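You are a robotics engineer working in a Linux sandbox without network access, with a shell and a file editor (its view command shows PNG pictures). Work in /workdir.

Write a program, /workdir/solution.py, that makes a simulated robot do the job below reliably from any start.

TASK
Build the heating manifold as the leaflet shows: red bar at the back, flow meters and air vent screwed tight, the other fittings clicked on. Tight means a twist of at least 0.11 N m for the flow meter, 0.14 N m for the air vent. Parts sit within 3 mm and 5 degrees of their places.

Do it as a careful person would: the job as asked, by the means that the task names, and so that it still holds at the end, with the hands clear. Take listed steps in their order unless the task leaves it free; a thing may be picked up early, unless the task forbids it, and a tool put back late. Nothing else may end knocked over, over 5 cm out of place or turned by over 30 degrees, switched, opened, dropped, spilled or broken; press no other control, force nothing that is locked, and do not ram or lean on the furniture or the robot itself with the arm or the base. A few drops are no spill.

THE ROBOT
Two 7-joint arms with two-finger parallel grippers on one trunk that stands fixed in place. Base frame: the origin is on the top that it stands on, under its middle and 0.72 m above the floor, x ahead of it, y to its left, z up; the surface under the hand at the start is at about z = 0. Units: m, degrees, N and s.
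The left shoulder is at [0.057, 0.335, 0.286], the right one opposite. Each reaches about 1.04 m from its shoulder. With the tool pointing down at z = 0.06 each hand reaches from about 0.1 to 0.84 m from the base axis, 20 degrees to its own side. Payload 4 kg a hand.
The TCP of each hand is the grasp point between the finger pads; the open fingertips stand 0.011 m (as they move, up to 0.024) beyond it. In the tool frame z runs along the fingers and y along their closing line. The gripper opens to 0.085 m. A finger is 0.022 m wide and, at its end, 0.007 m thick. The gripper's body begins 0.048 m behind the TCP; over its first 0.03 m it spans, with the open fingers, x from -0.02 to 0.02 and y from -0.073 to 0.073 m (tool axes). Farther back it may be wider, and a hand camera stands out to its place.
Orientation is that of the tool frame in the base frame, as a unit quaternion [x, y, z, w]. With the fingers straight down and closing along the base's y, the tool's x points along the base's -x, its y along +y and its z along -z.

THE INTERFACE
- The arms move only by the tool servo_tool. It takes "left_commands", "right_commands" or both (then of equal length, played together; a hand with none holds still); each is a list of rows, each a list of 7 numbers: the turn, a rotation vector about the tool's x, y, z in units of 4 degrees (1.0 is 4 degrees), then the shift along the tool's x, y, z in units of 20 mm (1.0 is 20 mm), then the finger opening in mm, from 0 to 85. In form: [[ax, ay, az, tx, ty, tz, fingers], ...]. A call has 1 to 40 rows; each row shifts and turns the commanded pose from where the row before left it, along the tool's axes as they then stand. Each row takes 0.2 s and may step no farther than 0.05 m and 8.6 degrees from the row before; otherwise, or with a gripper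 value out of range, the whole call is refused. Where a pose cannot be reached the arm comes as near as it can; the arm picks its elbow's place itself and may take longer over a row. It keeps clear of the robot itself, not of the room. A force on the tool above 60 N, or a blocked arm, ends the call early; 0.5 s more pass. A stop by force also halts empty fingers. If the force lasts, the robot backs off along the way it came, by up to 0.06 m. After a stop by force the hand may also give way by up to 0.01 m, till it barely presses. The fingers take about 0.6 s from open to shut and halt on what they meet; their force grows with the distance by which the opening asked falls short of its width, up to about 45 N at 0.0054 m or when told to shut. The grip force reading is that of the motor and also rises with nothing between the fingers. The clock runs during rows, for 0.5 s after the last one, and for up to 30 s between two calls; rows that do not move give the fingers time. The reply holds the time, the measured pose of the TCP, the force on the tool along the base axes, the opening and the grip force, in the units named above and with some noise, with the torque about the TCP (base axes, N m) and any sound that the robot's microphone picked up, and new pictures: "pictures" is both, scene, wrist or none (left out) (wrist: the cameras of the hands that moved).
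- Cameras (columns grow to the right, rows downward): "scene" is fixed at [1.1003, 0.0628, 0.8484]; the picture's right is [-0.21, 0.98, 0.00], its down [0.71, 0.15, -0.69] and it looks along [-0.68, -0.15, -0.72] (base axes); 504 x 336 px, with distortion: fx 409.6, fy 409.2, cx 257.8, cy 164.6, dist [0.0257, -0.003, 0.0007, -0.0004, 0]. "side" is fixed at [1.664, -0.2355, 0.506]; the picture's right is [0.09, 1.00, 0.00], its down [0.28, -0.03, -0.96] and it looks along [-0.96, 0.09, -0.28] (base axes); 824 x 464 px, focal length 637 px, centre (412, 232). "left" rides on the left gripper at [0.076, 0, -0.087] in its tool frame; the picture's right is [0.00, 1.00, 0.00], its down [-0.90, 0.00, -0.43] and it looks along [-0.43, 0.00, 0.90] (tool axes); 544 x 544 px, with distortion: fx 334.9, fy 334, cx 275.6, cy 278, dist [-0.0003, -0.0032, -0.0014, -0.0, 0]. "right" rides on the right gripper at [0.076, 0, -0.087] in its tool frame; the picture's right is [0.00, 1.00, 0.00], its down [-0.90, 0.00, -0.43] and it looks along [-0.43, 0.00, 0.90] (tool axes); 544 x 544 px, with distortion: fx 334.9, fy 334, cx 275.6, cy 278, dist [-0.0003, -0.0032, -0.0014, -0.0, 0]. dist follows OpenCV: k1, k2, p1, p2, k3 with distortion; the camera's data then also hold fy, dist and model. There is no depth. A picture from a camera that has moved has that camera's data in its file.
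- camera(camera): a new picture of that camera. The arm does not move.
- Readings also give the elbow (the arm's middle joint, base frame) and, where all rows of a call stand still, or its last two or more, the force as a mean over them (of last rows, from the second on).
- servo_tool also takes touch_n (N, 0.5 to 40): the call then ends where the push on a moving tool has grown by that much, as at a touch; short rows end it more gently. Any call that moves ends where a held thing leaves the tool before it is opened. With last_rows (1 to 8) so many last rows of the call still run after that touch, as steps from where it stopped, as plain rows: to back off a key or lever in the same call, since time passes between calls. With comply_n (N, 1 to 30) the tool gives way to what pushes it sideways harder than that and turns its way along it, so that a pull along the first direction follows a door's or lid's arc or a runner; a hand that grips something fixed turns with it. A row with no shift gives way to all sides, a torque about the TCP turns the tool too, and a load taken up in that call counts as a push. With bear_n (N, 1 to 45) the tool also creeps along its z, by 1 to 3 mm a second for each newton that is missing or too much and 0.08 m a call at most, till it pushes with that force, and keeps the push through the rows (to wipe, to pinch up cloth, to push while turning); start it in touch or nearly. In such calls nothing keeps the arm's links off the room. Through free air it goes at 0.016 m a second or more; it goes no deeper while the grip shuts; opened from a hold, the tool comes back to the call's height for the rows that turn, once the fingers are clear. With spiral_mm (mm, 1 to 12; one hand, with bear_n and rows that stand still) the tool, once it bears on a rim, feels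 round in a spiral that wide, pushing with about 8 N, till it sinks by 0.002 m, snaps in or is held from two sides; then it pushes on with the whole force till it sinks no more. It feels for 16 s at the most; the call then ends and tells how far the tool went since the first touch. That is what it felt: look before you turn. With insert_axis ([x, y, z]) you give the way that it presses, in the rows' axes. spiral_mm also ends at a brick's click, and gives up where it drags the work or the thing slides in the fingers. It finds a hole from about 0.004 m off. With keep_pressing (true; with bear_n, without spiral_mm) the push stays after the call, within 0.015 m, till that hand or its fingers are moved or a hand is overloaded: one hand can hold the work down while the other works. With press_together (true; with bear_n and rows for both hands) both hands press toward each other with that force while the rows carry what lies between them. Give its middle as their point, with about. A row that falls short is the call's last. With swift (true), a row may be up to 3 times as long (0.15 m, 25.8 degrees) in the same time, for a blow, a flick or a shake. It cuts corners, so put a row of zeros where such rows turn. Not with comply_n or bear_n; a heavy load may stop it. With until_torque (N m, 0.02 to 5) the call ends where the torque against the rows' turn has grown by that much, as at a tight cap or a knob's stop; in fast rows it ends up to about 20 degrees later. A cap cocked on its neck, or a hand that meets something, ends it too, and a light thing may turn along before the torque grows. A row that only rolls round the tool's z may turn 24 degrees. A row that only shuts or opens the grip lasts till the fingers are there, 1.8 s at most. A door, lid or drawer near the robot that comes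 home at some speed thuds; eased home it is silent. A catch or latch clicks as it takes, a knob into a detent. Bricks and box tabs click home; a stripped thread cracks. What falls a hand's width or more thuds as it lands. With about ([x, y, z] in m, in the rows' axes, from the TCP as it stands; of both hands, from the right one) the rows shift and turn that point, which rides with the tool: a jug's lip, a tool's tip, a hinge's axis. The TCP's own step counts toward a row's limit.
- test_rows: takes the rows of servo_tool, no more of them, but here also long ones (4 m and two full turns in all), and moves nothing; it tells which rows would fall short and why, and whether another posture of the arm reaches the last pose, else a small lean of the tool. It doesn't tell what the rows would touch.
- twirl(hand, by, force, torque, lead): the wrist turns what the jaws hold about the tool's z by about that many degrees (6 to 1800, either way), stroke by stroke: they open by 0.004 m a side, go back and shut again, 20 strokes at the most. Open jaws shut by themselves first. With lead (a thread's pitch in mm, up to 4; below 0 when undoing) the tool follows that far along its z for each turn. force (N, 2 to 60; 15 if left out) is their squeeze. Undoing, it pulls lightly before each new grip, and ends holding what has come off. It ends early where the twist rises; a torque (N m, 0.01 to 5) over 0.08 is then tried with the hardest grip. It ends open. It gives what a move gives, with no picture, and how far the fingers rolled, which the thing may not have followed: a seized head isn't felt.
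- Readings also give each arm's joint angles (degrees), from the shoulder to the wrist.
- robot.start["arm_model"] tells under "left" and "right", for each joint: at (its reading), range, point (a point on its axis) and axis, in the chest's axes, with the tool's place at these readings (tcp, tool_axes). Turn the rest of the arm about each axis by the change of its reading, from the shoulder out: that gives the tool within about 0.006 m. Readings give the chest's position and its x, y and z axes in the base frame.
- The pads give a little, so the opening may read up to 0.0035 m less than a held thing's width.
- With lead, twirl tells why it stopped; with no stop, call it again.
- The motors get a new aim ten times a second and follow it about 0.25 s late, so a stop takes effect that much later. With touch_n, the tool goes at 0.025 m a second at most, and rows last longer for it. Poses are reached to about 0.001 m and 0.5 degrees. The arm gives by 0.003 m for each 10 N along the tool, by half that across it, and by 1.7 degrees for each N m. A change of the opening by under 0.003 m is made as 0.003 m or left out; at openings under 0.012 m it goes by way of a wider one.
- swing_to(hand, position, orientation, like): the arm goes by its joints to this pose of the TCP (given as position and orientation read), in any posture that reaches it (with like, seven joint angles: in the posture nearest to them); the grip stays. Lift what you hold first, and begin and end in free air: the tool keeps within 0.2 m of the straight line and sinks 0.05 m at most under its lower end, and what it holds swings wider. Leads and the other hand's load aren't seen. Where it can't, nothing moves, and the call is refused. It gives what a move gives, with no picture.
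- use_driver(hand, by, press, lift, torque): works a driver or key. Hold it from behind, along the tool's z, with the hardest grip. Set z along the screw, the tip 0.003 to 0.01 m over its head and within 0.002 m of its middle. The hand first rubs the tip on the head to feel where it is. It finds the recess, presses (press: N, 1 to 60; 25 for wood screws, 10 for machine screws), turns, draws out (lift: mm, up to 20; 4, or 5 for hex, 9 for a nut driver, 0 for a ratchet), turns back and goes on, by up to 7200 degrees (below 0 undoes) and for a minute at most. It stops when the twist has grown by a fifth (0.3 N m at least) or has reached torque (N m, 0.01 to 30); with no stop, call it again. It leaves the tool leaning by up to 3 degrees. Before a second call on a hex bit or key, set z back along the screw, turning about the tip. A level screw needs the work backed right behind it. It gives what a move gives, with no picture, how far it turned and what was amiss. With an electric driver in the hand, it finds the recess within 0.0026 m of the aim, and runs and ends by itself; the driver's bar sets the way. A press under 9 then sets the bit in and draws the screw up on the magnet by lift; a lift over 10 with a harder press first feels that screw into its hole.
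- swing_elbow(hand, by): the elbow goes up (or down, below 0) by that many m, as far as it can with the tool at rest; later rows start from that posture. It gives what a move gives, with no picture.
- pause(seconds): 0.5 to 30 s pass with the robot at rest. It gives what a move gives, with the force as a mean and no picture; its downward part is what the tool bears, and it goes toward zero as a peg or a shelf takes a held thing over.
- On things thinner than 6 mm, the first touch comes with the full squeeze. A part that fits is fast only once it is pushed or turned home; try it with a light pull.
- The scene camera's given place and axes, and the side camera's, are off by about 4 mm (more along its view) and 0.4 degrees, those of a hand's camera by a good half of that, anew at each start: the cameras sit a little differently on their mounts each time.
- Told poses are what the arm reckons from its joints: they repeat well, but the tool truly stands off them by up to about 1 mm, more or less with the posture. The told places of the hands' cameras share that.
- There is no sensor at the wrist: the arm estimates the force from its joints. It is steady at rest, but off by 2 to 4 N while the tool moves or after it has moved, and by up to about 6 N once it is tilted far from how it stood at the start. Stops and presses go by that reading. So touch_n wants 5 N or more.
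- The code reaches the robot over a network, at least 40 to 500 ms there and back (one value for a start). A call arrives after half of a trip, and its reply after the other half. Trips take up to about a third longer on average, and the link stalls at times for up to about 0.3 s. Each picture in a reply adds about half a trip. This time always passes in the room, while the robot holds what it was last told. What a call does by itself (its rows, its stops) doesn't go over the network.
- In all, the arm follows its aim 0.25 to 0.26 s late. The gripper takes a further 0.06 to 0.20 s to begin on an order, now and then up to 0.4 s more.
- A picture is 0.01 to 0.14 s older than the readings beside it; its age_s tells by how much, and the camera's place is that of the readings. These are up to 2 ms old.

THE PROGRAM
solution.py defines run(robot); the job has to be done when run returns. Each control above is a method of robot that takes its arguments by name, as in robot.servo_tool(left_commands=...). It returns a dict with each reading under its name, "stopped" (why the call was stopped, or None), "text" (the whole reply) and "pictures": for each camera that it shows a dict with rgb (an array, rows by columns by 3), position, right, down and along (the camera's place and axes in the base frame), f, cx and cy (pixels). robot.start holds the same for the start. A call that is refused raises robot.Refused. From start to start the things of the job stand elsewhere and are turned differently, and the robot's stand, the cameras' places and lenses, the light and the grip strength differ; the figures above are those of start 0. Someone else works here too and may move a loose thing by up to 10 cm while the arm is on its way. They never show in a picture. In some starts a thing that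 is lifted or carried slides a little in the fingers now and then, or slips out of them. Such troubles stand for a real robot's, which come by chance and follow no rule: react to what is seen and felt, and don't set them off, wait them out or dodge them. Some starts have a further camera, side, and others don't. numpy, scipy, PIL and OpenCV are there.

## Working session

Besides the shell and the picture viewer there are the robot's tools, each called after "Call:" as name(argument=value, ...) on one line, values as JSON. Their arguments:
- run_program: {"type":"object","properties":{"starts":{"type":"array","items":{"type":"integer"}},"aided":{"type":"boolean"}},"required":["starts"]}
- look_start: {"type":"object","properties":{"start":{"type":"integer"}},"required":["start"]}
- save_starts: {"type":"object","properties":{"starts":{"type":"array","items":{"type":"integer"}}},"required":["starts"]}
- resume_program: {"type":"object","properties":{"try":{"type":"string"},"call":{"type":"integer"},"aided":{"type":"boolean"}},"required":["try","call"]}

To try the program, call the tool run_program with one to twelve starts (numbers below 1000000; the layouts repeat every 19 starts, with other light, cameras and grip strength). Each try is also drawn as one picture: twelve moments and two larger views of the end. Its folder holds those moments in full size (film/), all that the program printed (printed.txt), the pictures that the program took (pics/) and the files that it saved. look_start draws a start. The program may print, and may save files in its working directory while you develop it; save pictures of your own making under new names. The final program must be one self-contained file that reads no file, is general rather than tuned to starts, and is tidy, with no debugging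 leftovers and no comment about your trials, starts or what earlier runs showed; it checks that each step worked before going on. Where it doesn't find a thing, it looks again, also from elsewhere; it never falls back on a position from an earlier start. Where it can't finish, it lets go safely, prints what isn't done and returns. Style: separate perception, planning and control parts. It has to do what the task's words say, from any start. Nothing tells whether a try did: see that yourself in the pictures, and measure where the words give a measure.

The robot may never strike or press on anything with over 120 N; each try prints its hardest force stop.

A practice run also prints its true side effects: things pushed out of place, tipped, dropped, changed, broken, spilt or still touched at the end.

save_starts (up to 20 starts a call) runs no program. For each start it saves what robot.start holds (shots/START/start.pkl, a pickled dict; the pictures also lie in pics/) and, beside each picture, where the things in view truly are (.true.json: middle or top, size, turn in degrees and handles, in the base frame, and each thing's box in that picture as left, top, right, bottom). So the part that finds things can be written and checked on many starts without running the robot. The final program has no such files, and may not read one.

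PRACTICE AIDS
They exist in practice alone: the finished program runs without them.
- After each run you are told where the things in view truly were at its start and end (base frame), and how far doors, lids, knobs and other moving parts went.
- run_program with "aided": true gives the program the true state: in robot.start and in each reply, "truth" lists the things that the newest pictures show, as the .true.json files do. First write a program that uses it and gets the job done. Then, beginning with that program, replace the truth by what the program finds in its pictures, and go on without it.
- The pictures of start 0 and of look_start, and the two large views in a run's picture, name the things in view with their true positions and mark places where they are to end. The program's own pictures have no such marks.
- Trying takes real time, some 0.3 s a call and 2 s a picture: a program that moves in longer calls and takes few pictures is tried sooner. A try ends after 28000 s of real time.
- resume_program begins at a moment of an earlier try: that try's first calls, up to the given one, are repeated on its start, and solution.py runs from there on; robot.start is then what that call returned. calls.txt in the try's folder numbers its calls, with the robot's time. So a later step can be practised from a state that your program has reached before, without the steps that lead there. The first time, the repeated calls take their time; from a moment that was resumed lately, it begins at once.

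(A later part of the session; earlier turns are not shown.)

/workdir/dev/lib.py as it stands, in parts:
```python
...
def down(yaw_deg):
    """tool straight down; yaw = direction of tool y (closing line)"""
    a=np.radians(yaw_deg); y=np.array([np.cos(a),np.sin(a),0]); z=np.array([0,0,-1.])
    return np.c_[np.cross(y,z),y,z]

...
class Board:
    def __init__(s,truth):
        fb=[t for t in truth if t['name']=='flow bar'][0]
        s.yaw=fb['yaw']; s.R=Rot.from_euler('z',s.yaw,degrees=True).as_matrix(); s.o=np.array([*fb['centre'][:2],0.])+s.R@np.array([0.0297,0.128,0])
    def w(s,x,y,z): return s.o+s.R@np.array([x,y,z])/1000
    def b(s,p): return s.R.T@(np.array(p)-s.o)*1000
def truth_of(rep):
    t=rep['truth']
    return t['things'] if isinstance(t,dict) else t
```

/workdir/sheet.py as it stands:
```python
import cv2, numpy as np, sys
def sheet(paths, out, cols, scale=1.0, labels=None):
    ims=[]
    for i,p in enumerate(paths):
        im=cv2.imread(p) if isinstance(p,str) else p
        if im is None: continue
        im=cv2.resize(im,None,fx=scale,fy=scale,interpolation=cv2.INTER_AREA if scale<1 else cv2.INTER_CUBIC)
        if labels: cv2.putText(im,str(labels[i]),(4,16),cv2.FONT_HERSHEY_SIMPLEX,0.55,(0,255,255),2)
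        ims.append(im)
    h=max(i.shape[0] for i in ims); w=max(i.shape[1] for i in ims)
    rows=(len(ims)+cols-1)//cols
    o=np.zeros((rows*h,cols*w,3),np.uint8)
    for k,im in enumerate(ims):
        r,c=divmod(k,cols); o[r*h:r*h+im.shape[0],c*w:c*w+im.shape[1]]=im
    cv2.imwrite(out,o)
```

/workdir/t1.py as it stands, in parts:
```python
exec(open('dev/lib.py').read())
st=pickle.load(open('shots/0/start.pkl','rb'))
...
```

View /workdir/v/a.png

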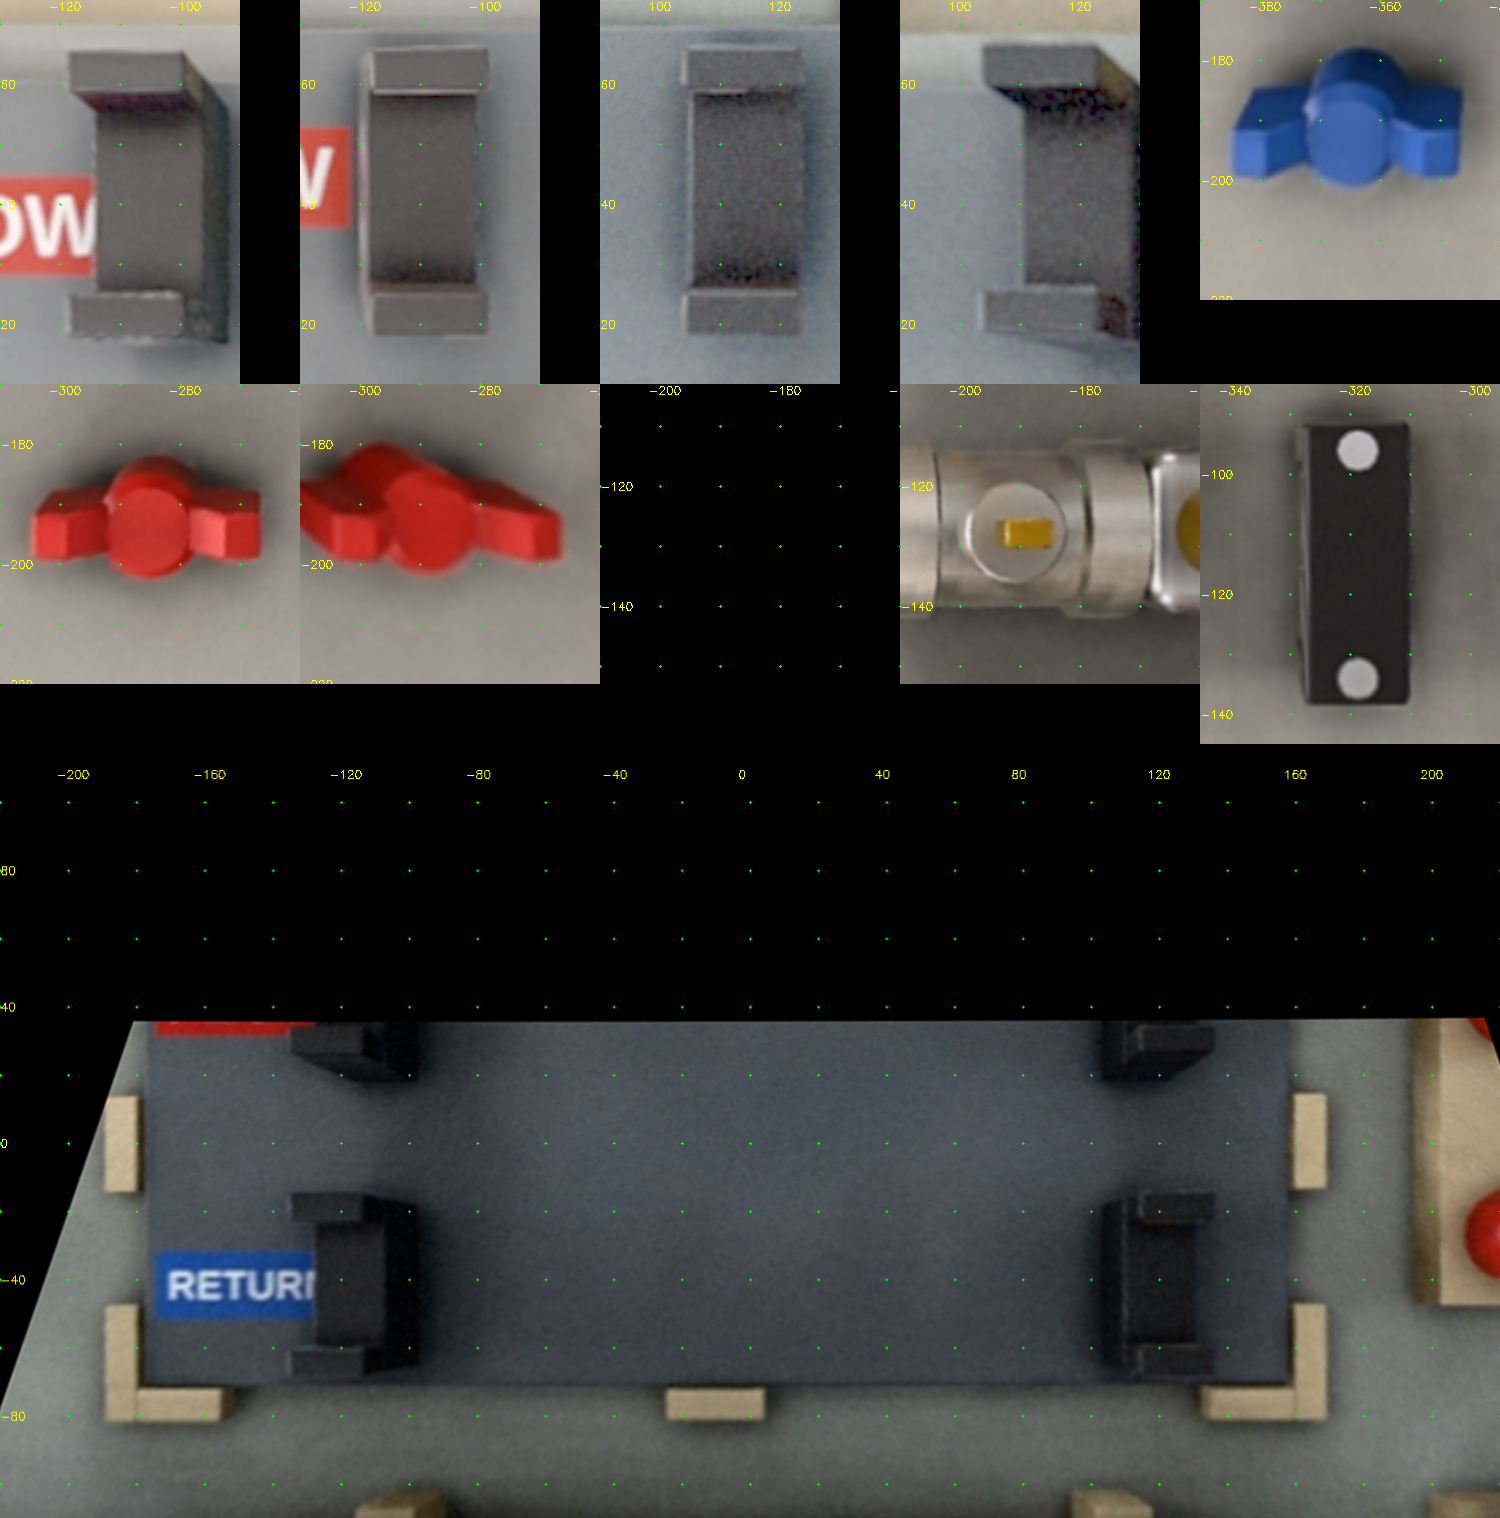

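```bash
cd /workdir; python3 - <<'E'
s=open('dev/lib.py').read()
s=s.replace("np.array([0.0297,0.128,0])","np.array([0.0322,0.128,0])")
s+='''
class Hand:
    """tracks the commanded pose; board frame mm"""
    def __init__(s,robot,hand,B):
        s.r=robot; s.h=hand; s.B=B; s.take(robot.start); s.cp,s.cR=s.p,s.R; s.gap=min(85,robot.start[hand+'_finger_gap']*1000)
    def take(s,rep):
        s.last=rep; s.p=np.array(rep[s.h+'_position']); s.R=Rot.from_quat(rep[s.h+'_orientation']).as_matrix()
    def resync(s): s.cp,s.cR=s.p,s.R
    def rows(s,p,R,step,turn,gap):
        rv=Rot.from_matrix(s.cR.T@R).as_rotvec()
        n=max(1,int(np.ceil(np.linalg.norm(p-s.cp)/step)),int(np.ceil(np.degrees(np.linalg.norm(rv))/turn)))
        out=[];Rk=s.cR
        for k in range(n):
            out.append([*map(float,np.degrees(rv)/n/4),*map(float,Rk.T@(p-s.cp)/n/0.02),float(gap)])
            Rk=Rk@Rot.from_rotvec(rv/n).as_matrix()
        return out
    def call(s,rows,**kw):
        rep=s.r.servo_tool(**{s.h+'_commands':rows},**kw); s.gap=rows[-1][6]; s.take(rep)
        if rep['stopped'] or 'bear_n' in kw: s.resync()
        return rep
    def go(s,x,y,z,yaw=None,step=40,turn=8,gap=None,still=0,tag=None,**kw):
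        p=s.B.w(x,y,z); R=s.cR if yaw is None else (down(s.B.yaw+yaw) if np.isscalar(yaw) else yaw)
        gap=s.gap if gap is None else gap
        rows=s.rows(p,R,step/1000,turn,gap)+[[0]*6+[gap]]*still
        s.cp,s.cR=p,R
        while len(rows)>40: s.call(rows[:40]); rows=rows[40:]
        rep=s.call(rows,**kw); s.show(tag or 'go %g %g %g'%(x,y,z)); return rep
    def grip(s,gap,**kw):
        rep=s.call([[0]*6+[gap]],**kw); s.show('grip %g'%gap); return rep
    def bear(s,n,rows=1,**kw):
        rep=s.call([[0]*6+[s.gap]]*rows,bear_n=n,**kw); s.show('bear %g'%n); return rep
    def twirl(s,**kw):
        rep=s.r.twirl(hand=s.h,**kw); s.take(rep); s.resync(); s.gap=rep[s.h+'_finger_gap']*1000; s.show('twirl %s'%kw); return rep
    def show(s,tag=''):
        l=s.last;h=s.h
        Rb=s.B.R.T@s.R; yaw=np.degrees(np.arctan2(Rb[1,1],Rb[0,1]))
        extra=[x for x in l['text'].split('\\n') if not x.startswith(('left_','right_','time','chest','left joints','right joints','pictures'))]
        print(f"{tag:22s} t{l['time']:.0f}",np.round(s.B.b(s.p),1),'yaw %.1f'%yaw,'lean',np.round(np.degrees(Rb[:2,2]),1),'F',np.round(s.B.R.T@l[h+'_contact_force'],1),'T',np.round(s.B.R.T@l[h+'_torque'],2),'gap %.1f'%(l[h+'_finger_gap']*1000),l[h+'_grasp_force'],'q7',l[h+'_joint angles'][6],' | '.join(extra))
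    def truth(s,name):
        t=truth_of(s.r.camera(camera='scene'))
        for x in t:
            if any(n in x['name'] for n in name.split(',')): print('    TRUE',x['name'],np.round(s.B.b(x['centre']),1),'yaw',round(x['yaw']-s.B.yaw,1),'tilt',x['tilt'],x['foot_top_z'])
def board4():
    return Board([dict(name='flow bar',centre=[0.573,0.14,0],yaw=90.)])
'''
open('dev/lib.py','w').write(s)
E
cat > dev/e4.py <<'E'
def run(robot):
    B=board4(); L=Hand(robot,'left',B); R=Hand(robot,'right',B)
    R.go(-380,-60,330)
    for y0,y1 in ((-128,42),(-200,-42)):
        L.go(-25,y0,200,-90,gap=52)
        L.go(-25,y0,110,still=2,pictures='wrist')
        L.go(-25,y0,66,step=10,still=2)
        L.grip(0,pictures='wrist')
        L.go(-25,y0,150,step=15,still=3,pictures='wrist'); L.truth('bar')
        L.go(-25,y1,150,step=20)
        L.go(-25,y1,95,step=15,still=3,pictures='wrist')
        L.go(-25,y1,66,step=2,touch_n=8)
        L.bear(15,3)
        L.bear(35,3)
        L.grip(50)
        L.go(-25,y1,170,step=20,pictures='wrist'); L.truth('w bar,n bar')
    L.go(-273,-115,170,-90,gap=62)
    L.go(-273,-115,90,still=2,pictures='wrist')
    L.go(-273,-115,44,step=10,still=2)
    L.grip(0,pictures='wrist')
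    L.go(-273,-115,150,step=15,still=3,pictures='wrist')
    L.go(111,42,150,step=30)
    L.go(111,42,115,step=15,still=3,pictures='wrist')
    L.go(111,42,80,step=2,touch_n=6)
    L.bear(10,3); L.bear(20,3); L.bear(30,3); L.bear(45,3)
    L.grip(62)
    L.go(111,42,150,step=20,pictures='wrist'); L.truth('clamp')
E
cat dev/lib.py dev/e4.py > solution.py
cat > last.sh <<'E'
d=$(ls -d runs/* | tail -1); echo $d; cat $d/printed.txt | cut -c1-${1:-330}
E
```

```text
(no output)
```

Call:
run_program(starts=[4], aided=true)

```text
start 4: the program ran to its end; ended at 85 s after 44 calls; force stops 0; side effects: none; picture: runs/008_start4/film.png
truly, at the start (base frame, m): flow bar middle [0.573, 0.14, 0.056], turned 90.0 degrees; return bar middle [0.645, 0.14, 0.056], turned 90.0 degrees; bar clamp middle [0.56, -0.1, 0.031], turned 90.0 degrees; bar clamp middle [0.56, -0.148, 0.031], turned 90.0 degrees; bar clamp middle [0.56, -0.196, 0.031], turned 90.0 degrees; bar clamp middle [0.56, -0.244, 0.031], turned 90.0 degrees; flow meter middle [0.405, 0.39, 0.052], turned 90.0 degrees; valve actuator middle [0.403, -0.095, 0.044], turned 90.0 degrees; flow meter middle [0.405, 0.452, 0.052], turned 90.0 degrees; valve actuator middle [0.403, -0.17, 0.044], turned 90.0 degrees; flow meter middle [0.405, 0.514, 0.052], turned 90.0 degrees; valve actuator middle [0.478, -0.095, 0.044], turned 90.0 degrees; flow meter middle [0.473, 0.39, 0.052], turned 90.0 degrees; valve actuator middle [0.478, -0.17, 0.044], turned 90.0 degrees; dial thermometer middle [0.57, 0.395, 0.033], turned 90.0 degrees; red valve handle middle [0.64, -0.115, 0.028], turned 90.0 degrees
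truly, at the end (base frame, m): flow bar middle [0.404, 0.14, 0.066], turned 90.0 degrees; return bar middle [0.488, 0.14, 0.066], turned 90.0 degrees; bar clamp middle [0.403, 0.284, 0.076], turned 90.0 degrees; bar clamp middle [0.56, -0.148, 0.031], turned 90.0 degrees; bar clamp middle [0.56, -0.196, 0.031], turned 90.0 degrees; bar clamp middle [0.56, -0.244, 0.031], turned 90.0 degrees; flow meter middle [0.405, 0.39, 0.052], turned 90.0 degrees; valve actuator middle [0.403, -0.095, 0.044], turned 90.0 degrees; flow meter middle [0.405, 0.452, 0.052], turned 90.0 degrees; valve actuator middle [0.403, -0.17, 0.044], turned 90.0 degrees; flow meter middle [0.405, 0.514, 0.052], turned 90.0 degrees; valve actuator middle [0.478, -0.095, 0.044], turned 90.0 degrees; flow meter middle [0.473, 0.39, 0.052], turned 90.0 degrees; valve actuator middle [0.478, -0.17, 0.044], turned 90.0 degrees; dial thermometer middle [0.57, 0.395, 0.033], turned 90.0 degrees; red valve handle middle [0.64, -0.115, 0.028], turned 90.0 degrees
2.2  41.   66. ] yaw 0.0 tilt 0 [0.032, 0.1]
    TRUE return bar [-32.2 -43.   66. ] yaw 0.0 tilt 0 [0.032, 0.1]
go -273 -115 170       t58 [-273.4 -115.7  150.7] yaw -89.8 lean [0.3 0.2] F [-0.9  0.9 -0.6] T [-0.12 -0.11  0.  ] gap 62.0 0.0 q7 -121.6 
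go -273 -115 90        t61 [-272.1 -115.    70.7] yaw -89.8 lean [0.2 0.1] F [-0.2 -0.7  1.3] T [-0.06 -0.08  0.05] gap 62.0 0.0 q7 -106.9 
go -273 -115 44        t63 [-272.7 -116.6   35.7] yaw -89.8 lean [-0.   0.2] F [ 3.2  2.5 16.6] T [0.3  0.06 0.14] gap 63.1 5.7 q7 -106.2 
grip 0                 t65 [-273.4 -115.9   39.2] yaw -90.0 lean [0. 0.] F [ 5.   6.8 21.4] T [ 0.1  -0.03  0.05] gap 48.0 42.6 q7 -106.2 
go -273 -115 150       t68 [-272.9 -115.6  130.5] yaw -90.0 lean [0.2 0.1] F [1.1 0.4 1.3] T [-0.15  0.02 -0.12] gap 48.0 41.9 q7 -109.8 
go 111 42 150          t72 [110.9  42.7 133.4] yaw -90.0 lean [0.2 0. ] F [ 1.3 -0.5  1.3] T [-0.22  0.07 -0.04] gap 48.0 42.9 q7 -53.1 
go 111 42 115          t74 [110.6  42.5  97.5] yaw -90.0 lean [0.2 0.1] F [ 1.  -0.8 -1.5] T [-0.    0.16  0.14] gap 48.0 42.7 q7 -48.5 
go 111 42 80           t76 [110.4  42.4  85.3] yaw -90.0 lean [0.1 0.1] F [ 0.6 -0.1  0.4] T [-0.07  0.08  0.17] gap 48.0 42.6 q7 -46.8 stopped in row 8 (left hand): the force on the tool changed by as much as was asked; the commanded pose now lies on the row's line, as far along as the tool got
bear 10                t77 [110.6  42.2  85.2] yaw -90.0 lean [0.2 0. ] F [ 0.7  2.3 11.2] T [-0.05  0.05  0.2 ] gap 48.0 42.5 q7 -46.7 
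bear 20                t79 [110.7  42.   85.1] yaw -90.0 lean [ 0.1 -0.1] F [ 0.6  3.9 19. ] T [-0.03  0.04  0.2 ] gap 48.0 42.5 q7 -46.6 
bear 30                t80 [110.6  42.5  84. ] yaw -90.0 lean [-0.1  0.1] F [-0.2  6.6 29.9] T [ 0.06 -0.05  0.1 ] gap 48.0 42.4 q7 -46.3 heard: snap
bear 45                t81 [110.6  42.4  80.8] yaw -90.2 lean [0.  0.5] F [-0.7  5.1 38.1] T [ 0.64 -0.03  0.03] gap 48.0 45.2 q7 -46.2 
grip 62                t83 [110.7  42.3  80.5] yaw -90.2 lean [0.  0.5] F [ 0.5 -1.7 -0.2] T [ 0.13 -0.02  0.11] gap 62.5 0.0 q7 -46.4 
go 111 42 150          t84 [110.5  42.  136.3] yaw -89.7 lean [0.2 0. ] F [-0.2 -1.2 -0.5] T [ 0.21 -0.12 -0.04] gap 62.5 0.1 q7 -54.9 
    TRUE bar clamp [111.8  42.   76. ] yaw 0.0 tilt 0 [0.063, 0.088]
    TRUE bar clamp [-320.2 -115.    31. ] yaw 0.0 tilt 0 [0.018, 0.044]
    TRUE bar clamp [-368.2 -115.    31. ] yaw 0.0 tilt 0 [0.018, 0.044]
    TRUE bar clamp [-416.2 -115.    31. ] yaw 0.0 tilt 0 [0.018, 0.044]
```

```bash
cd /workdir; sh last.sh | head -48
```

```text
runs/008_start4
go -380 -60 330        t3 [-378.9  -59.5  330. ] yaw -0.1 lean [-0.1  0.1] F [0.4 0.1 0.3] T [0.02 0.14 0.05] gap 85.1 0.0 q7 167.1 
go -25 -128 200        t6 [ -25.3 -127.4  198.9] yaw -90.3 lean [0.1 0.1] F [2.  0.9 1.3] T [-0.17  0.33  0.13] gap 52.4 0.1 q7 -95.8 
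go -25 -128 110        t8 [ -24.1 -127.8  109.7] yaw -90.1 lean [-0.2  0. ] F [-0.2 -1.5  0.1] T [0.13 0.   0.1 ] gap 52.4 0.0 q7 -93.2 
go -25 -128 66         t10 [ -24.7 -127.3   65.9] yaw -90.1 lean [-0.2  0. ] F [ 1.  -1.   0.6] T [-0.    0.01  0.09] gap 52.4 0.1 q7 -91.9 
grip 0                 t12 [ -24.7 -127.4   65.8] yaw -90.1 lean [-0.1 -0.1] F [0.8 0.2 0.9] T [-0.07 -0.24  0.32] gap 31.9 44.8 q7 -91.9 
go -25 -128 150        t14 [ -24.4 -127.5  149.6] yaw -90.0 lean [0. 0.] F [ 1.  -1.2 -8.6] T [ 0.12  0.08 -0.01] gap 31.9 44.8 q7 -94.6 
    TRUE flow bar [ -31.2 -128.   140. ] yaw 0.0 tilt 0 [0.105, 0.174]
    TRUE return bar [ -31.2 -200.    56. ] yaw 0.0 tilt 0 [0.022, 0.09]
    TRUE bar clamp [-272.2 -115.    31. ] yaw 0.0 tilt 0 [0.018, 0.044]
    TRUE bar clamp [-320.2 -115.    31. ] yaw 0.0 tilt 0 [0.018, 0.044]
    TRUE bar clamp [-368.2 -115.    31. ] yaw 0.0 tilt 0 [0.018, 0.044]
    TRUE bar clamp [-416.2 -115.    31. ] yaw 0.0 tilt 0 [0.018, 0.044]
go -25 42 150          t17 [-25.2  42.6 149.7] yaw -90.1 lean [-0.  -0.2] F [ 0.8  0.  -5.8] T [-0.07  0.09  0.05] gap 31.9 44.5 q7 -102.6 
go -25 42 95           t19 [-24.6  42.5  95.1] yaw -90.1 lean [0. 0.] F [-1.3  0.6 -7.2] T [-0.28 -0.17  0.11] gap 31.9 45.1 q7 -98.3 
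go -25 42 66           t22 [-24.6  42.2  75.9] yaw -90.1 lean [-0.1  0.1] F [-1.5 -0.6 -6.6] T [ 0.06 -0.23  0.15] gap 31.9 45.0 q7 -96.6 stopped in row 13 (left hand): the force on the tool changed by as much as was asked; the commanded pose now lies on the row's line, as far along as the tool got
bear 15                t24 [-24.7  42.   75.8] yaw -90.1 lean [-0.1  0.1] F [ 0.6  2.3 10.2] T [ 0.31 -0.13  0.06] gap 31.9 44.7 q7 -96.6 
bear 35                t25 [-24.7  42.   75.7] yaw -90.1 lean [-0.2  0. ] F [ 2.3  6.8 28.4] T [ 0.16 -0.45  0.03] gap 31.9 44.6 q7 -96.4 
grip 50                t27 [-24.9  41.9  75.9] yaw -90.1 lean [-0.2  0. ] F [-2.4 -0.  -1. ] T [ 0.   -0.27 -0.05] gap 50.4 0.0 q7 -96.6 
go -25 42 170          t29 [-24.6  42.7 155.9] yaw -90.0 lean [-0.2 -0. ] F [-0.3 -0.8 -0.9] T [ 0.04 -0.06 -0.18] gap 50.4 0.1 q7 -102.8 
    TRUE flow bar [-32.2  41.   66. ] yaw 0.0 tilt 0 [0.032, 0.1]
    TRUE return bar [ -32.2 -200.    56. ] yaw 0.0 tilt 0 [0.022, 0.09]
go -25 -200 200        t32 [ -24.9 -200.1  186.3] yaw -90.0 lean [0. 0.] F [ 0.7 -1.1  0.1] T [0.17 0.13 0.  ] gap 50.4 0.0 q7 -95.6 
go -25 -200 110        t33 [ -25.1 -199.8   95.9] yaw -90.0 lean [0. 0.] F [ 2.1 -1.1 -0.4] T [0.01 0.28 0.12] gap 50.4 0.1 q7 -93.7 
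go -25 -200 66         t36 [ -25.  -199.7   51.2] yaw -90.0 lean [-0.2 -0. ] F [-0.8  0.3  0. ] T [-0.09 -0.28  0.15] gap 50.4 0.1 q7 -92.8 
grip 0                 t38 [ -25.  -199.4   51.3] yaw -90.0 lean [-0.1  0.1] F [-0.4  3.2  1. ] T [-0.17  0.06  0.1 ] gap 31.7 45.0 q7 -92.9 
go -25 -200 150        t40 [ -25.  -199.7  134.7] yaw -90.0 lean [-0.   0.2] F [-1.1 -0.4 -7. ] T [ 0.03 -0.23 -0.06] gap 31.7 44.9 q7 -94.7 
    TRUE flow bar [-32.2  41.   66. ] yaw 0.0 tilt 0 [0.032, 0.1]
    TRUE return bar [ -31.2 -200.   139. ] yaw 0.0 tilt 0 [0.105, 0.173]
    TRUE bar clamp [-272.2 -115.    31. ] yaw 0.0 tilt 0 [0.018, 0.044]
    TRUE bar clamp [-320.2 -115.    31. ] yaw 0.0 tilt 0 [0.018, 0.044]
    TRUE bar clamp [-368.2 -115.    31. ] yaw 0.0 tilt 0 [0.018, 0.044]
    TRUE bar clamp [-416.2 -115.    31. ] yaw 0.0 tilt 0 [0.018, 0.044]
go -25 -42 150         t43 [-25.7 -41.5 136.1] yaw -90.0 lean [0. 0.] F [-1.3 -0.1 -6.2] T [ 0.   -0.19 -0.05] gap 31.7 44.6 q7 -96.8 
go -25 -42 95          t45 [-24.6 -41.5  80.1] yaw -90.0 lean [-0.   0.2] F [-0.7 -1.5 -5.6] T [ 0.06 -0.13  0.03] gap 31.7 45.1 q7 -94.0 
go -25 -42 66          t49 [-25.1 -41.6  61.7] yaw -90.1 lean [-0.1  0.1] F [ 0.  -2.2 -6.8] T [ 0.2  -0.04  0.  ] gap 31.7 44.9 q7 -93.0 stopped in row 14 (left hand): the force on the tool changed by as much as was asked; the commanded pose now lies on the row's line, as far along as the tool got
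bear 15                t50 [-25.2 -41.9  61.6] yaw -90.1 lean [-0.2  0. ] F [ 2.   1.8 10.6] T [ 0.6  -0.08  0.12] gap 31.7 44.7 q7 -92.9 
bear 35                t51 [-25.2 -42.   61.6] yaw -90.1 lean [-0.2  0. ] F [ 4.7  8.  28.5] T [ 0.47 -0.11 -0.07] gap 31.7 44.5 q7 -92.8 
grip 50                t53 [-25.3 -41.9  61.7] yaw -90.1 lean [-0.2  0. ] F [ 0.4 -1.6 -0.7] T [0.18 0.07 0.  ] gap 49.9 0.1 q7 -93.0 
go -25 -42 170         t55 [-25.  -41.3 152.8] yaw -90.0 lean [0.2 0. ] F [ 0.4 -0.5 -1.7] T [-0.01  0.02 -0.12] gap 49.9 0.1 q7 -97.7 
    TRUE flow bar [-32.2  41.   66. ] yaw 0.0 tilt 0 [0.032, 0.1]
    TRUE return bar [-32.2 -43.   66. ] yaw 0.0 tilt 0 [0.032, 0.1]
go -273 -115 170       t58 [-273.4 -115.7  150.7] yaw -89.8 lean [0.3 0.2] F [-0.9  0.9 -0.6] T [-0.12 -0.11  0.  ] gap 62.0 0.0 q7 -121.6 
go -273 -115 90        t61 [-272.1 -115.    70.7] yaw -89.8 lean [0.2 0.1] F [-0.2 -0.7  1.3] T [-0.06 -0.08  0.05] gap 62.0 0.0 q7 -106.9 
go -273 -115 44        t63 [-272.7 -116.6   35.7] yaw -89.8 lean [-0.   0.2] F [ 3.2  2.5 16.6] T [0.3  0.06 0.14] gap 63.1 5.7 q7 -106.2 
grip 0                 t65 [-273.4 -115.9   39.2] yaw -90.0 lean [0. 0.] F [ 5.   6.8 21.4] T [ 0.1  -0.03  0.05] gap 48.0 42.6 q7 -106.2 
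go -273 -115 150       t68 [-272.9 -115.6  130.5] yaw -90.0 lean [0.2 0.1] F [1.1 0.4 1.3] T [-0.15  0.02 -0.12] gap 48.0 41.9 q7 -109.8 
go 111 42 150          t72 [110.9  42.7 133.4] yaw -90.0 lean [0.2 0. ] F [ 1.3 -0.5  1.3] T [-0.22  0.07 -0.04] gap 48.0 42.9 q7 -53.1 
```

```bash
cd /workdir; python3 - <<'E'
s=open('dev/lib.py').read()
s=s.replace("""        for x in t:
            if any(n in x['name'] for n in name.split(',')): print(""","""        t=[x for x in t if any(n in x['name'] for n in name.split(','))]
        for x in sorted(t,key=lambda x:np.linalg.norm(np.array(x['centre'][:2])-s.p[:2]))[:1]:
            print(""")
s=s.replace("' | '.join(extra))","' | '.join(extra).replace('the commanded pose now lies on the row\\'s line, as far along as the tool got','').replace('the force on the tool changed by as much as was asked','TOUCH'))")
s+='''
def lift(a,z,**kw):
    b=a.B.b(a.p); a.resync(); a.go(b[0],b[1],z+15,step=20,still=1,**kw); a.resync()
'''
open('dev/lib.py','w').write(s)
E
cat > dev/e5.py <<'E'
def run(robot):
    B=board4(); L=Hand(robot,'left',B); R=Hand(robot,'right',B)
    print(robot.test_rows(left_commands=[[0,0,0,0,0,-1,60]]))
    L.go(217.3,-28,190,-90,gap=40)
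    L.go(217.3,-28,125,still=2,pictures='wrist')
    L.go(217.3,-28,78,step=10,still=2)
    L.grip(0,pictures='wrist')
    L.go(217.3,-28,175,step=15,still=3,pictures='wrist'); L.truth('meter')
    L.go(-75,42,175,step=30)
    L.go(-75,42,160,step=15,still=3,pictures='wrist')
    L.go(-75,42,130,step=2,touch_n=6); print(L.last['stopped']); L.truth('meter')
    L.bear(8,3); L.truth('meter')
    L.call([[0,0,0,0,0,-0.01,0]]*2); L.show('tiny up')
    L.call([[0,0,0,0,0,0,0]]*3); L.show('zero')
    L.twirl(by=360,force=20,torque=0.15,lead=1.5); L.truth('meter')
    L.twirl(by=720,force=20,torque=0.15,lead=1.5); L.truth('meter')
    L.twirl(by=720,force=20,torque=0.15,lead=1.5); L.truth('meter')
    lift(L,180,pictures='wrist')
E
cat dev/lib.py dev/e5.py > solution.py; tail -3 runs/008_start4/calls.txt;  python3 -c "
from sheet import *
import glob
f=sorted(glob.glob('runs/008_start4/pics/*left.png'))[1:]
f=[f[i] for i in (0,2,3,4,10,12,13,14)]
sheet(f,'v/a.png',4,0.75,[x[-12:-9] for x in f])"
```

```text
42 82.7 s servo_tool
43 84.1 s servo_tool
44 84.4 s camera
```

View /workdir/v/a.png

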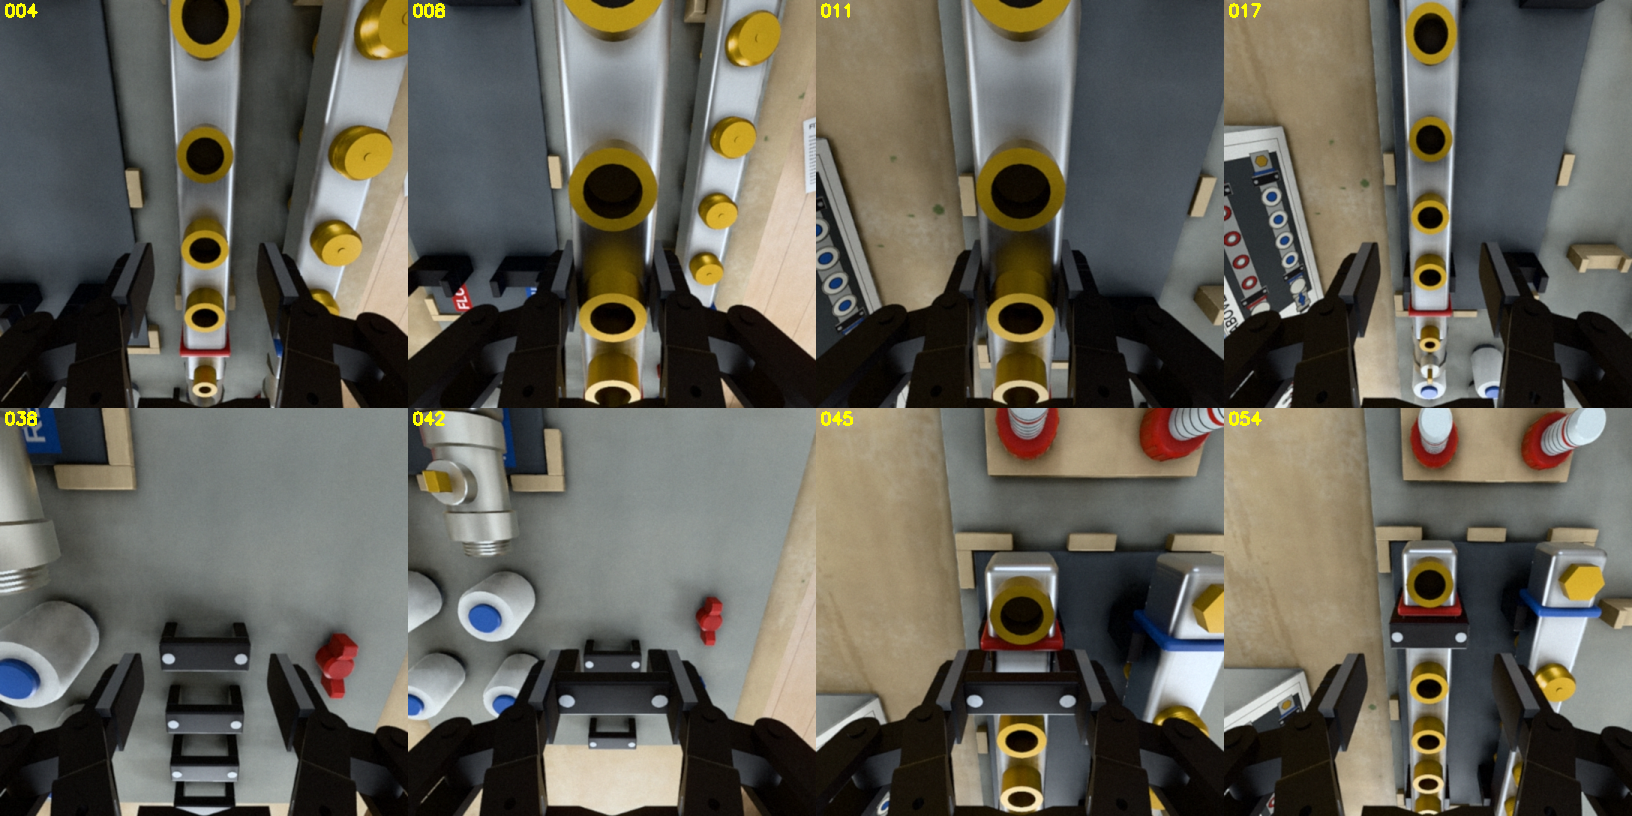

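Call:
resume_program(try="runs/008_start4", call=44, aided=true)

```text
start 4: the program ran to its end; ended at 205 s after 22 calls; force stops 0; side effects: none; picture: runs/009_start4/film.png
truly, at the start (base frame, m): flow bar middle [0.573, 0.14, 0.056], turned 90.0 degrees; return bar middle [0.645, 0.14, 0.056], turned 90.0 degrees; bar clamp middle [0.56, -0.1, 0.031], turned 90.0 degrees; bar clamp middle [0.56, -0.148, 0.031], turned 90.0 degrees; bar clamp middle [0.56, -0.196, 0.031], turned 90.0 degrees; bar clamp middle [0.56, -0.244, 0.031], turned 90.0 degrees; flow meter middle [0.405, 0.39, 0.052], turned 90.0 degrees; valve actuator middle [0.403, -0.095, 0.044], turned 90.0 degrees; flow meter middle [0.405, 0.452, 0.052], turned 90.0 degrees; valve actuator middle [0.403, -0.17, 0.044], turned 90.0 degrees; flow meter middle [0.405, 0.514, 0.052], turned 90.0 degrees; valve actuator middle [0.478, -0.095, 0.044], turned 90.0 degrees; flow meter middle [0.473, 0.39, 0.052], turned 90.0 degrees; valve actuator middle [0.478, -0.17, 0.044], turned 90.0 degrees; dial thermometer middle [0.57, 0.395, 0.033], turned 90.0 degrees; red valve handle middle [0.64, -0.115, 0.028], turned 90.0 degrees
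truly, at the end (base frame, m): flow bar middle [0.404, 0.14, 0.066], turned 90.0 degrees; return bar middle [0.488, 0.14, 0.066], turned 90.0 degrees; bar clamp middle [0.403, 0.284, 0.076], turned 90.0 degrees; bar clamp middle [0.56, -0.148, 0.031], turned 90.0 degrees; bar clamp middle [0.56, -0.196, 0.031], turned 90.0 degrees; bar clamp middle [0.56, -0.244, 0.031], turned 90.0 degrees; flow meter middle [0.405, 0.39, 0.052], turned 90.0 degrees; valve actuator middle [0.403, -0.095, 0.044], turned 90.0 degrees; flow meter middle [0.405, 0.452, 0.052], turned 90.0 degrees; valve actuator middle [0.403, -0.17, 0.044], turned 90.0 degrees; flow meter middle [0.405, 0.514, 0.052], turned 90.0 degrees; valve actuator middle [0.478, -0.095, 0.044], turned 90.0 degrees; flow meter middle [0.404, 0.097, 0.113], turned 102.0 degrees; valve actuator middle [0.478, -0.17, 0.044], turned 90.0 degrees; dial thermometer middle [0.57, 0.395, 0.033], turned 90.0 degrees; red valve handle middle [0.64, -0.115, 0.028], turned 90.0 degrees
1] gap 14.7 44.9 q7 -36.3 
go 217.3 -28 175       t94 [217.2 -27.6 175.7] yaw -90.2 lean [0.2 0.1] F [-1.1 -1.3  0.3] T [ 0.17 -0.14 -0.08] gap 14.7 44.8 q7 -45.0 
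    TRUE flow meter [217.8 -28.  149. ] yaw 0.0 tilt 0 [0.117, 0.181]
go -75 42 175          t97 [-75.8  43.3 175.1] yaw -90.1 lean [-0.  -0.2] F [-0.7  0.5 -1.4] T [-0.13 -0.27  0.06] gap 14.7 45.4 q7 -84.0 
go -75 42 160          t99 [-75.1  42.7 160.7] yaw -90.1 lean [-0.2 -0.2] F [-0.7  0.9 -0.8] T [-0.29 -0.14  0.09] gap 14.7 44.8 q7 -82.8 
go -75 42 130          t102 [-75.7  42.7 143.5] yaw -90.2 lean [0. 0.] F [-0.9  0.7  1. ] T [-0.3  -0.25  0.16] gap 14.7 44.8 q7 -81.5 stopped in row 11 (left hand): TOUCH; 
stopped in row 11 (left hand): the force on the tool changed by as much as was asked; the commanded pose now lies on the row's line, as far along as the tool got
    TRUE flow meter [-75.2  42.  118. ] yaw 8.0 tilt 0 [0.086, 0.15]
bear 8                 t103 [-75.7  42.7 143.5] yaw -90.2 lean [-0.2  0. ] F [-0.4  2.4  7.6] T [-0.26 -0.25  0.17] gap 14.7 44.8 q7 -81.4 
    TRUE flow meter [-75.2  42.  118. ] yaw 8.0 tilt 0 [0.086, 0.15]
tiny up                t104 [-75.7  42.7 143.5] yaw -90.2 lean [-0.2  0. ] F [-0.3  2.5  7.9] T [-0.26 -0.21  0.18] gap 14.7 45.1 q7 -81.5 
zero                   t106 [-75.7  42.7 143.5] yaw -90.2 lean [-0.2  0. ] F [-0.3  2.5  7.9] T [-0.26 -0.2   0.17] gap 14.7 44.6 q7 -81.4 
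twirl {'by': 360, 'force': 20, 'torque': 0.15, 'lead': 1.5} t128 [-75.8  42.3 142.2] yaw 89.9 lean [ 0.3 -0. ] F [0.8 0.1 0.1] T [-0.06  0.1   0.  ] gap 22.4 0.0 q7 55.6 fingers rolled: 360.0 | strokes: 3
    TRUE flow meter [-75.2  42.  116. ] yaw 9.0 tilt 0 [0.084, 0.148]
twirl {'by': 720, 'force': 20, 'torque': 0.15, 'lead': 1.5} t192 [-74.7  41.8 139. ] yaw 94.9 lean [ 0.3 -0.1] F [-0.5  0.4 -1. ] T [-0.05 -0.05  0.02] gap 22.4 0.1 q7 37.4 fingers rolled: 701.0 | strokes: 7 | stopped: the twist at the wrist rose to the torque asked for
    TRUE flow meter [-75.2  41.  113. ] yaw 12.0 tilt 0 [0.081, 0.145]
twirl {'by': 720, 'force': 20, 'torque': 0.15, 'lead': 1.5} t204 [-74.4  41.8 138.9] yaw 92.4 lean [ 0.1 -0.2] F [-0.6  1.7 -0.3] T [-0.25 -0.07  0.1 ] gap 22.4 0.0 q7 39.6 fingers rolled: 2.0 | strokes: 2 | stopped: the twist at the wrist rose to the torque asked for
    TRUE flow meter [-75.2  41.  113. ] yaw 12.0 tilt 0 [0.081, 0.145]
go -74.4 41.8 195      t205 [-74.8  41.8 195.4] yaw 92.4 lean [ 0.1 -0.2] F [ 0.3 -0.6  0. ] T [ 0.06  0.09 -0.08] gap 22.4 0.1 q7 42.3
```

```bash
cd /workdir; sh last.sh 500
```

```text
runs/009_start4
{'stopped': None, 'text': 'every row is in reach', 'every row is in reach': '', 'truth': [{'name': 'flow bar', 'centre': [0.404, 0.14, 0.066], 'size': [0.389, 0.038, 0.068], 'yaw': 90.0, 'tilt': 0, 'foot_top_z': [0.032, 0.1]}, {'name': 'return bar', 'centre': [0.488, 0.14, 0.066], 'size': [0.389, 0.038, 0.068], 'yaw': 90.0, 'tilt': 0, 'foot_top_z': [0.032, 0.1]}, {'name': 'bar clamp', 'centre': [0.403, 0.284, 0.076], 'size': [0.018, 0.048, 0.026], 'yaw': 90.0, 'tilt': 0, 'foot_top_z': [0.063, 0.
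go 217.3 -28 190       t86 [217.1 -27.7 190.1] yaw -90.2 lean [0.2 0.2] F [-0.1 -0.4  0.5] T [-0.09  0.01  0.08] gap 40.5 0.0 q7 -46.1 
go 217.3 -28 125       t88 [217.3 -27.3 125.5] yaw -90.2 lean [0.2 0.1] F [ 0.1 -1.6  1.3] T [ 0.08 -0.03  0.11] gap 40.7 0.0 q7 -41.1 
go 217.3 -28 78        t90 [216.6 -27.9  78.4] yaw -90.2 lean [0.2 0.1] F [-0.3 -1.   1.4] T [-0.01 -0.11  0.25] gap 40.5 0.1 q7 -36.3 
grip 0                 t91 [216.6 -27.9  78.5] yaw -90.2 lean [0.2 0.1] F [-0.3 -0.8  1.6] T [-0.03 -0.13  0.21] gap 14.7 44.9 q7 -36.3 
go 217.3 -28 175       t94 [217.2 -27.6 175.7] yaw -90.2 lean [0.2 0.1] F [-1.1 -1.3  0.3] T [ 0.17 -0.14 -0.08] gap 14.7 44.8 q7 -45.0 
    TRUE flow meter [217.8 -28.  149. ] yaw 0.0 tilt 0 [0.117, 0.181]
go -75 42 175          t97 [-75.8  43.3 175.1] yaw -90.1 lean [-0.  -0.2] F [-0.7  0.5 -1.4] T [-0.13 -0.27  0.06] gap 14.7 45.4 q7 -84.0 
go -75 42 160          t99 [-75.1  42.7 160.7] yaw -90.1 lean [-0.2 -0.2] F [-0.7  0.9 -0.8] T [-0.29 -0.14  0.09] gap 14.7 44.8 q7 -82.8 
go -75 42 130          t102 [-75.7  42.7 143.5] yaw -90.2 lean [0. 0.] F [-0.9  0.7  1. ] T [-0.3  -0.25  0.16] gap 14.7 44.8 q7 -81.5 stopped in row 11 (left hand): TOUCH; 
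stopped in row 11 (left hand): the force on the tool changed by as much as was asked; the commanded pose now lies on the row's line, as far along as the tool got
    TRUE flow meter [-75.2  42.  118. ] yaw 8.0 tilt 0 [0.086, 0.15]
bear 8                 t103 [-75.7  42.7 143.5] yaw -90.2 lean [-0.2  0. ] F [-0.4  2.4  7.6] T [-0.26 -0.25  0.17] gap 14.7 44.8 q7 -81.4 
    TRUE flow meter [-75.2  42.  118. ] yaw 8.0 tilt 0 [0.086, 0.15]
tiny up                t104 [-75.7  42.7 143.5] yaw -90.2 lean [-0.2  0. ] F [-0.3  2.5  7.9] T [-0.26 -0.21  0.18] gap 14.7 45.1 q7 -81.5 
zero                   t106 [-75.7  42.7 143.5] yaw -90.2 lean [-0.2  0. ] F [-0.3  2.5  7.9] T [-0.26 -0.2   0.17] gap 14.7 44.6 q7 -81.4 
twirl {'by': 360, 'force': 20, 'torque': 0.15, 'lead': 1.5} t128 [-75.8  42.3 142.2] yaw 89.9 lean [ 0.3 -0. ] F [0.8 0.1 0.1] T [-0.06  0.1   0.  ] gap 22.4 0.0 q7 55.6 fingers rolled: 360.0 | strokes: 3
    TRUE flow meter [-75.2  42.  116. ] yaw 9.0 tilt 0 [0.084, 0.148]
twirl {'by': 720, 'force': 20, 'torque': 0.15, 'lead': 1.5} t192 [-74.7  41.8 139. ] yaw 94.9 lean [ 0.3 -0.1] F [-0.5  0.4 -1. ] T [-0.05 -0.05  0.02] gap 22.4 0.1 q7 37.4 fingers rolled: 701.0 | strokes: 7 | stopped: the twist at the wrist rose to the torque asked for
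    TRUE flow meter [-75.2  41.  113. ] yaw 12.0 tilt 0 [0.081, 0.145]
twirl {'by': 720, 'force': 20, 'torque': 0.15, 'lead': 1.5} t204 [-74.4  41.8 138.9] yaw 92.4 lean [ 0.1 -0.2] F [-0.6  1.7 -0.3] T [-0.25 -0.07  0.1 ] gap 22.4 0.0 q7 39.6 fingers rolled: 2.0 | strokes: 2 | stopped: the twist at the wrist rose to the torque asked for
    TRUE flow meter [-75.2  41.  113. ] yaw 12.0 tilt 0 [0.081, 0.145]
go -74.4 41.8 195      t205 [-74.8  41.8 195.4] yaw 92.4 lean [ 0.1 -0.2] F [ 0.3 -0.6  0. ] T [ 0.06  0.09 -0.08] gap 22.4 0.1 q7 42.3 
```

```bash
cd /workdir; grep -n twirl runs/009_start4/calls.txt | head; tail -2 runs/009_start4/calls.txt; cat > dev/e5.py <<'E'
def run(robot):
    B=board4(); L=Hand(robot,'left',B); R=Hand(robot,'right',B)
    L.show()
    for t in (0.15,0.18,0.21,0.25,0.3,0.35,0.4,0.5,0.7):
        L.twirl(by=90,force=45,torque=t,lead=1.5); L.truth('meter')
E
cat dev/lib.py dev/e5.py > solution.py
```

```text
60:60 127.8 s twirl
62:62 192.0 s twirl
64:64 203.6 s twirl
65 203.7 s camera
66 205.3 s servo_tool
```

Call:
resume_program(try="runs/009_start4", call=63, aided=true)

```text
start 4: the program ran to its end; ended at 320 s after 18 calls; force stops 0; side effects: none; picture: runs/010_start4/film.png
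truly, at the start (base frame, m): flow bar middle [0.573, 0.14, 0.056], turned 90.0 degrees; return bar middle [0.645, 0.14, 0.056], turned 90.0 degrees; bar clamp middle [0.56, -0.1, 0.031], turned 90.0 degrees; bar clamp middle [0.56, -0.148, 0.031], turned 90.0 degrees; bar clamp middle [0.56, -0.196, 0.031], turned 90.0 degrees; bar clamp middle [0.56, -0.244, 0.031], turned 90.0 degrees; flow meter middle [0.405, 0.39, 0.052], turned 90.0 degrees; valve actuator middle [0.403, -0.095, 0.044], turned 90.0 degrees; flow meter middle [0.405, 0.452, 0.052], turned 90.0 degrees; valve actuator middle [0.403, -0.17, 0.044], turned 90.0 degrees; flow meter middle [0.405, 0.514, 0.052], turned 90.0 degrees; valve actuator middle [0.478, -0.095, 0.044], turned 90.0 degrees; flow meter middle [0.473, 0.39, 0.052], turned 90.0 degrees; valve actuator middle [0.478, -0.17, 0.044], turned 90.0 degrees; dial thermometer middle [0.57, 0.395, 0.033], turned 90.0 degrees; red valve handle middle [0.64, -0.115, 0.028], turned 90.0 degrees
truly, at the end (base frame, m): flow bar middle [0.403, 0.141, 0.066], turned 90.0 degrees; return bar middle [0.488, 0.14, 0.066], turned 90.0 degrees; bar clamp middle [0.403, 0.284, 0.076], turned 90.0 degrees; bar clamp middle [0.56, -0.148, 0.031], turned 90.0 degrees; bar clamp middle [0.56, -0.196, 0.031], turned 90.0 degrees; bar clamp middle [0.56, -0.244, 0.031], turned 90.0 degrees; flow meter middle [0.405, 0.39, 0.052], turned 90.0 degrees; valve actuator middle [0.403, -0.095, 0.044], turned 90.0 degrees; flow meter middle [0.405, 0.452, 0.052], turned 90.0 degrees; valve actuator middle [0.403, -0.17, 0.044], turned 90.0 degrees; flow meter middle [0.405, 0.514, 0.052], turned 90.0 degrees; valve actuator middle [0.478, -0.095,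 0.044], turned 90.0 degrees; flow meter middle [0.403, 0.099, 0.113], turned 90.0 degrees; valve actuator middle [0.478, -0.17, 0.044], turned 90.0 degrees; dial thermometer middle [0.57, 0.395, 0.033], turned 90.0 degrees; red valve handle middle [0.64, -0.115, 0.028], turned 90.0 degrees
74.2  42.  113. ] yaw 3.0 tilt 0 [0.081, 0.145]
twirl {'by': 90, 'force': 45, 'torque': 0.18, 'lead': 1.5} t217 [-74.8  42.9 139.1] yaw 90.5 lean [ 0.7 -0.1] F [-0.2 -0.1  0.8] T [-0.05 -0.14  0.06] gap 22.4 0.0 q7 40.7 fingers rolled: 2.0 | strokes: 2 | stopped: the twist at the wrist rose to the torque asked for
    TRUE flow meter [-74.2  42.  113. ] yaw 2.0 tilt 0 [0.081, 0.145]
twirl {'by': 90, 'force': 45, 'torque': 0.21, 'lead': 1.5} t228 [-74.3  42.6 139.3] yaw 81.1 lean [ 0.6 -0.1] F [ 0.  -1.1  1.6] T [ 0.13 -0.06  0.02] gap 22.4 0.1 q7 48.6 fingers rolled: 2.0 | strokes: 2 | stopped: the twist at the wrist rose to the torque asked for
    TRUE flow meter [-74.2  42.  113. ] yaw 1.0 tilt 0 [0.081, 0.145]
twirl {'by': 90, 'force': 45, 'torque': 0.25, 'lead': 1.5} t240 [-73.9  42.6 139.1] yaw 72.9 lean [ 0.6 -0.3] F [ 0.7 -0.9 -0.2] T [ 0.05  0.17 -0.01] gap 22.4 0.0 q7 55.3 fingers rolled: 2.0 | strokes: 2 | stopped: the twist at the wrist rose to the torque asked for
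    TRUE flow meter [-74.2  42.  113. ] yaw 3.0 tilt 0 [0.081, 0.145]
twirl {'by': 90, 'force': 45, 'torque': 0.3, 'lead': 1.5} t254 [-74.2  42.3 138.9] yaw 50.2 lean [ 0.2 -0.3] F [0.3 1.  0.7] T [-0.16  0.05  0.04] gap 22.4 0.2 q7 74.2 fingers rolled: 17.0 | strokes: 2 | stopped: the twist at the wrist rose to the torque asked for
    TRUE flow meter [-75.2  42.  113. ] yaw 2.0 tilt 0 [0.081, 0.145]
twirl {'by': 90, 'force': 45, 'torque': 0.35, 'lead': 1.5} t264 [-74.8  43.1 138.9] yaw -39.8 lean [ 0.5 -0.2] F [0.6 0.6 1.4] T [-0.14  0.12 -0.08] gap 22.4 0.1 q7 146.1 fingers rolled: 90.0 | strokes: 2
    TRUE flow meter [-74.2  42.  113. ] yaw 0.0 tilt 0 [0.081, 0.145]
twirl {'by': 90, 'force': 45, 'torque': 0.4, 'lead': 1.5} t280 [-73.   43.9 139. ] yaw -69.2 lean [-0.1 -0.2] F [-0.7 -0.8  0.6] T [ 0.12 -0.14 -0.02] gap 22.4 0.0 q7 170.6 fingers rolled: 90.0 | strokes: 2
    TRUE flow meter [-75.2  42.  113. ] yaw 0.0 tilt 0 [0.081, 0.145]
twirl {'by': 90, 'force': 45, 'torque': 0.5, 'lead': 1.5} t304 [-73.7  42.7 139.6] yaw -39.0 lean [-0.1 -0.3] F [0.8 0.  1.9] T [-0.02  0.04  0.03] gap 22.4 0.0 q7 145.6 fingers rolled: 90.0 | strokes: 2
    TRUE flow meter [-73.2  42.  113. ] yaw 0.0 tilt 0 [0.081, 0.145]
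twirl {'by': 90, 'force': 45, 'torque': 0.7, 'lead': 1.5} t320 [-75.1  42.  139.8] yaw -68.4 lean [-0.4 -0.2] F [-0.6 -0.5  0.9] T [ 0.05 -0.03 -0.03] gap 22.4 0.1 q7 170.0 fingers rolled: 90.0 | strokes: 2
    TRUE flow meter [-73.2  42.  113. ] yaw 0.0 tilt 0 [0.081, 0.145]
```

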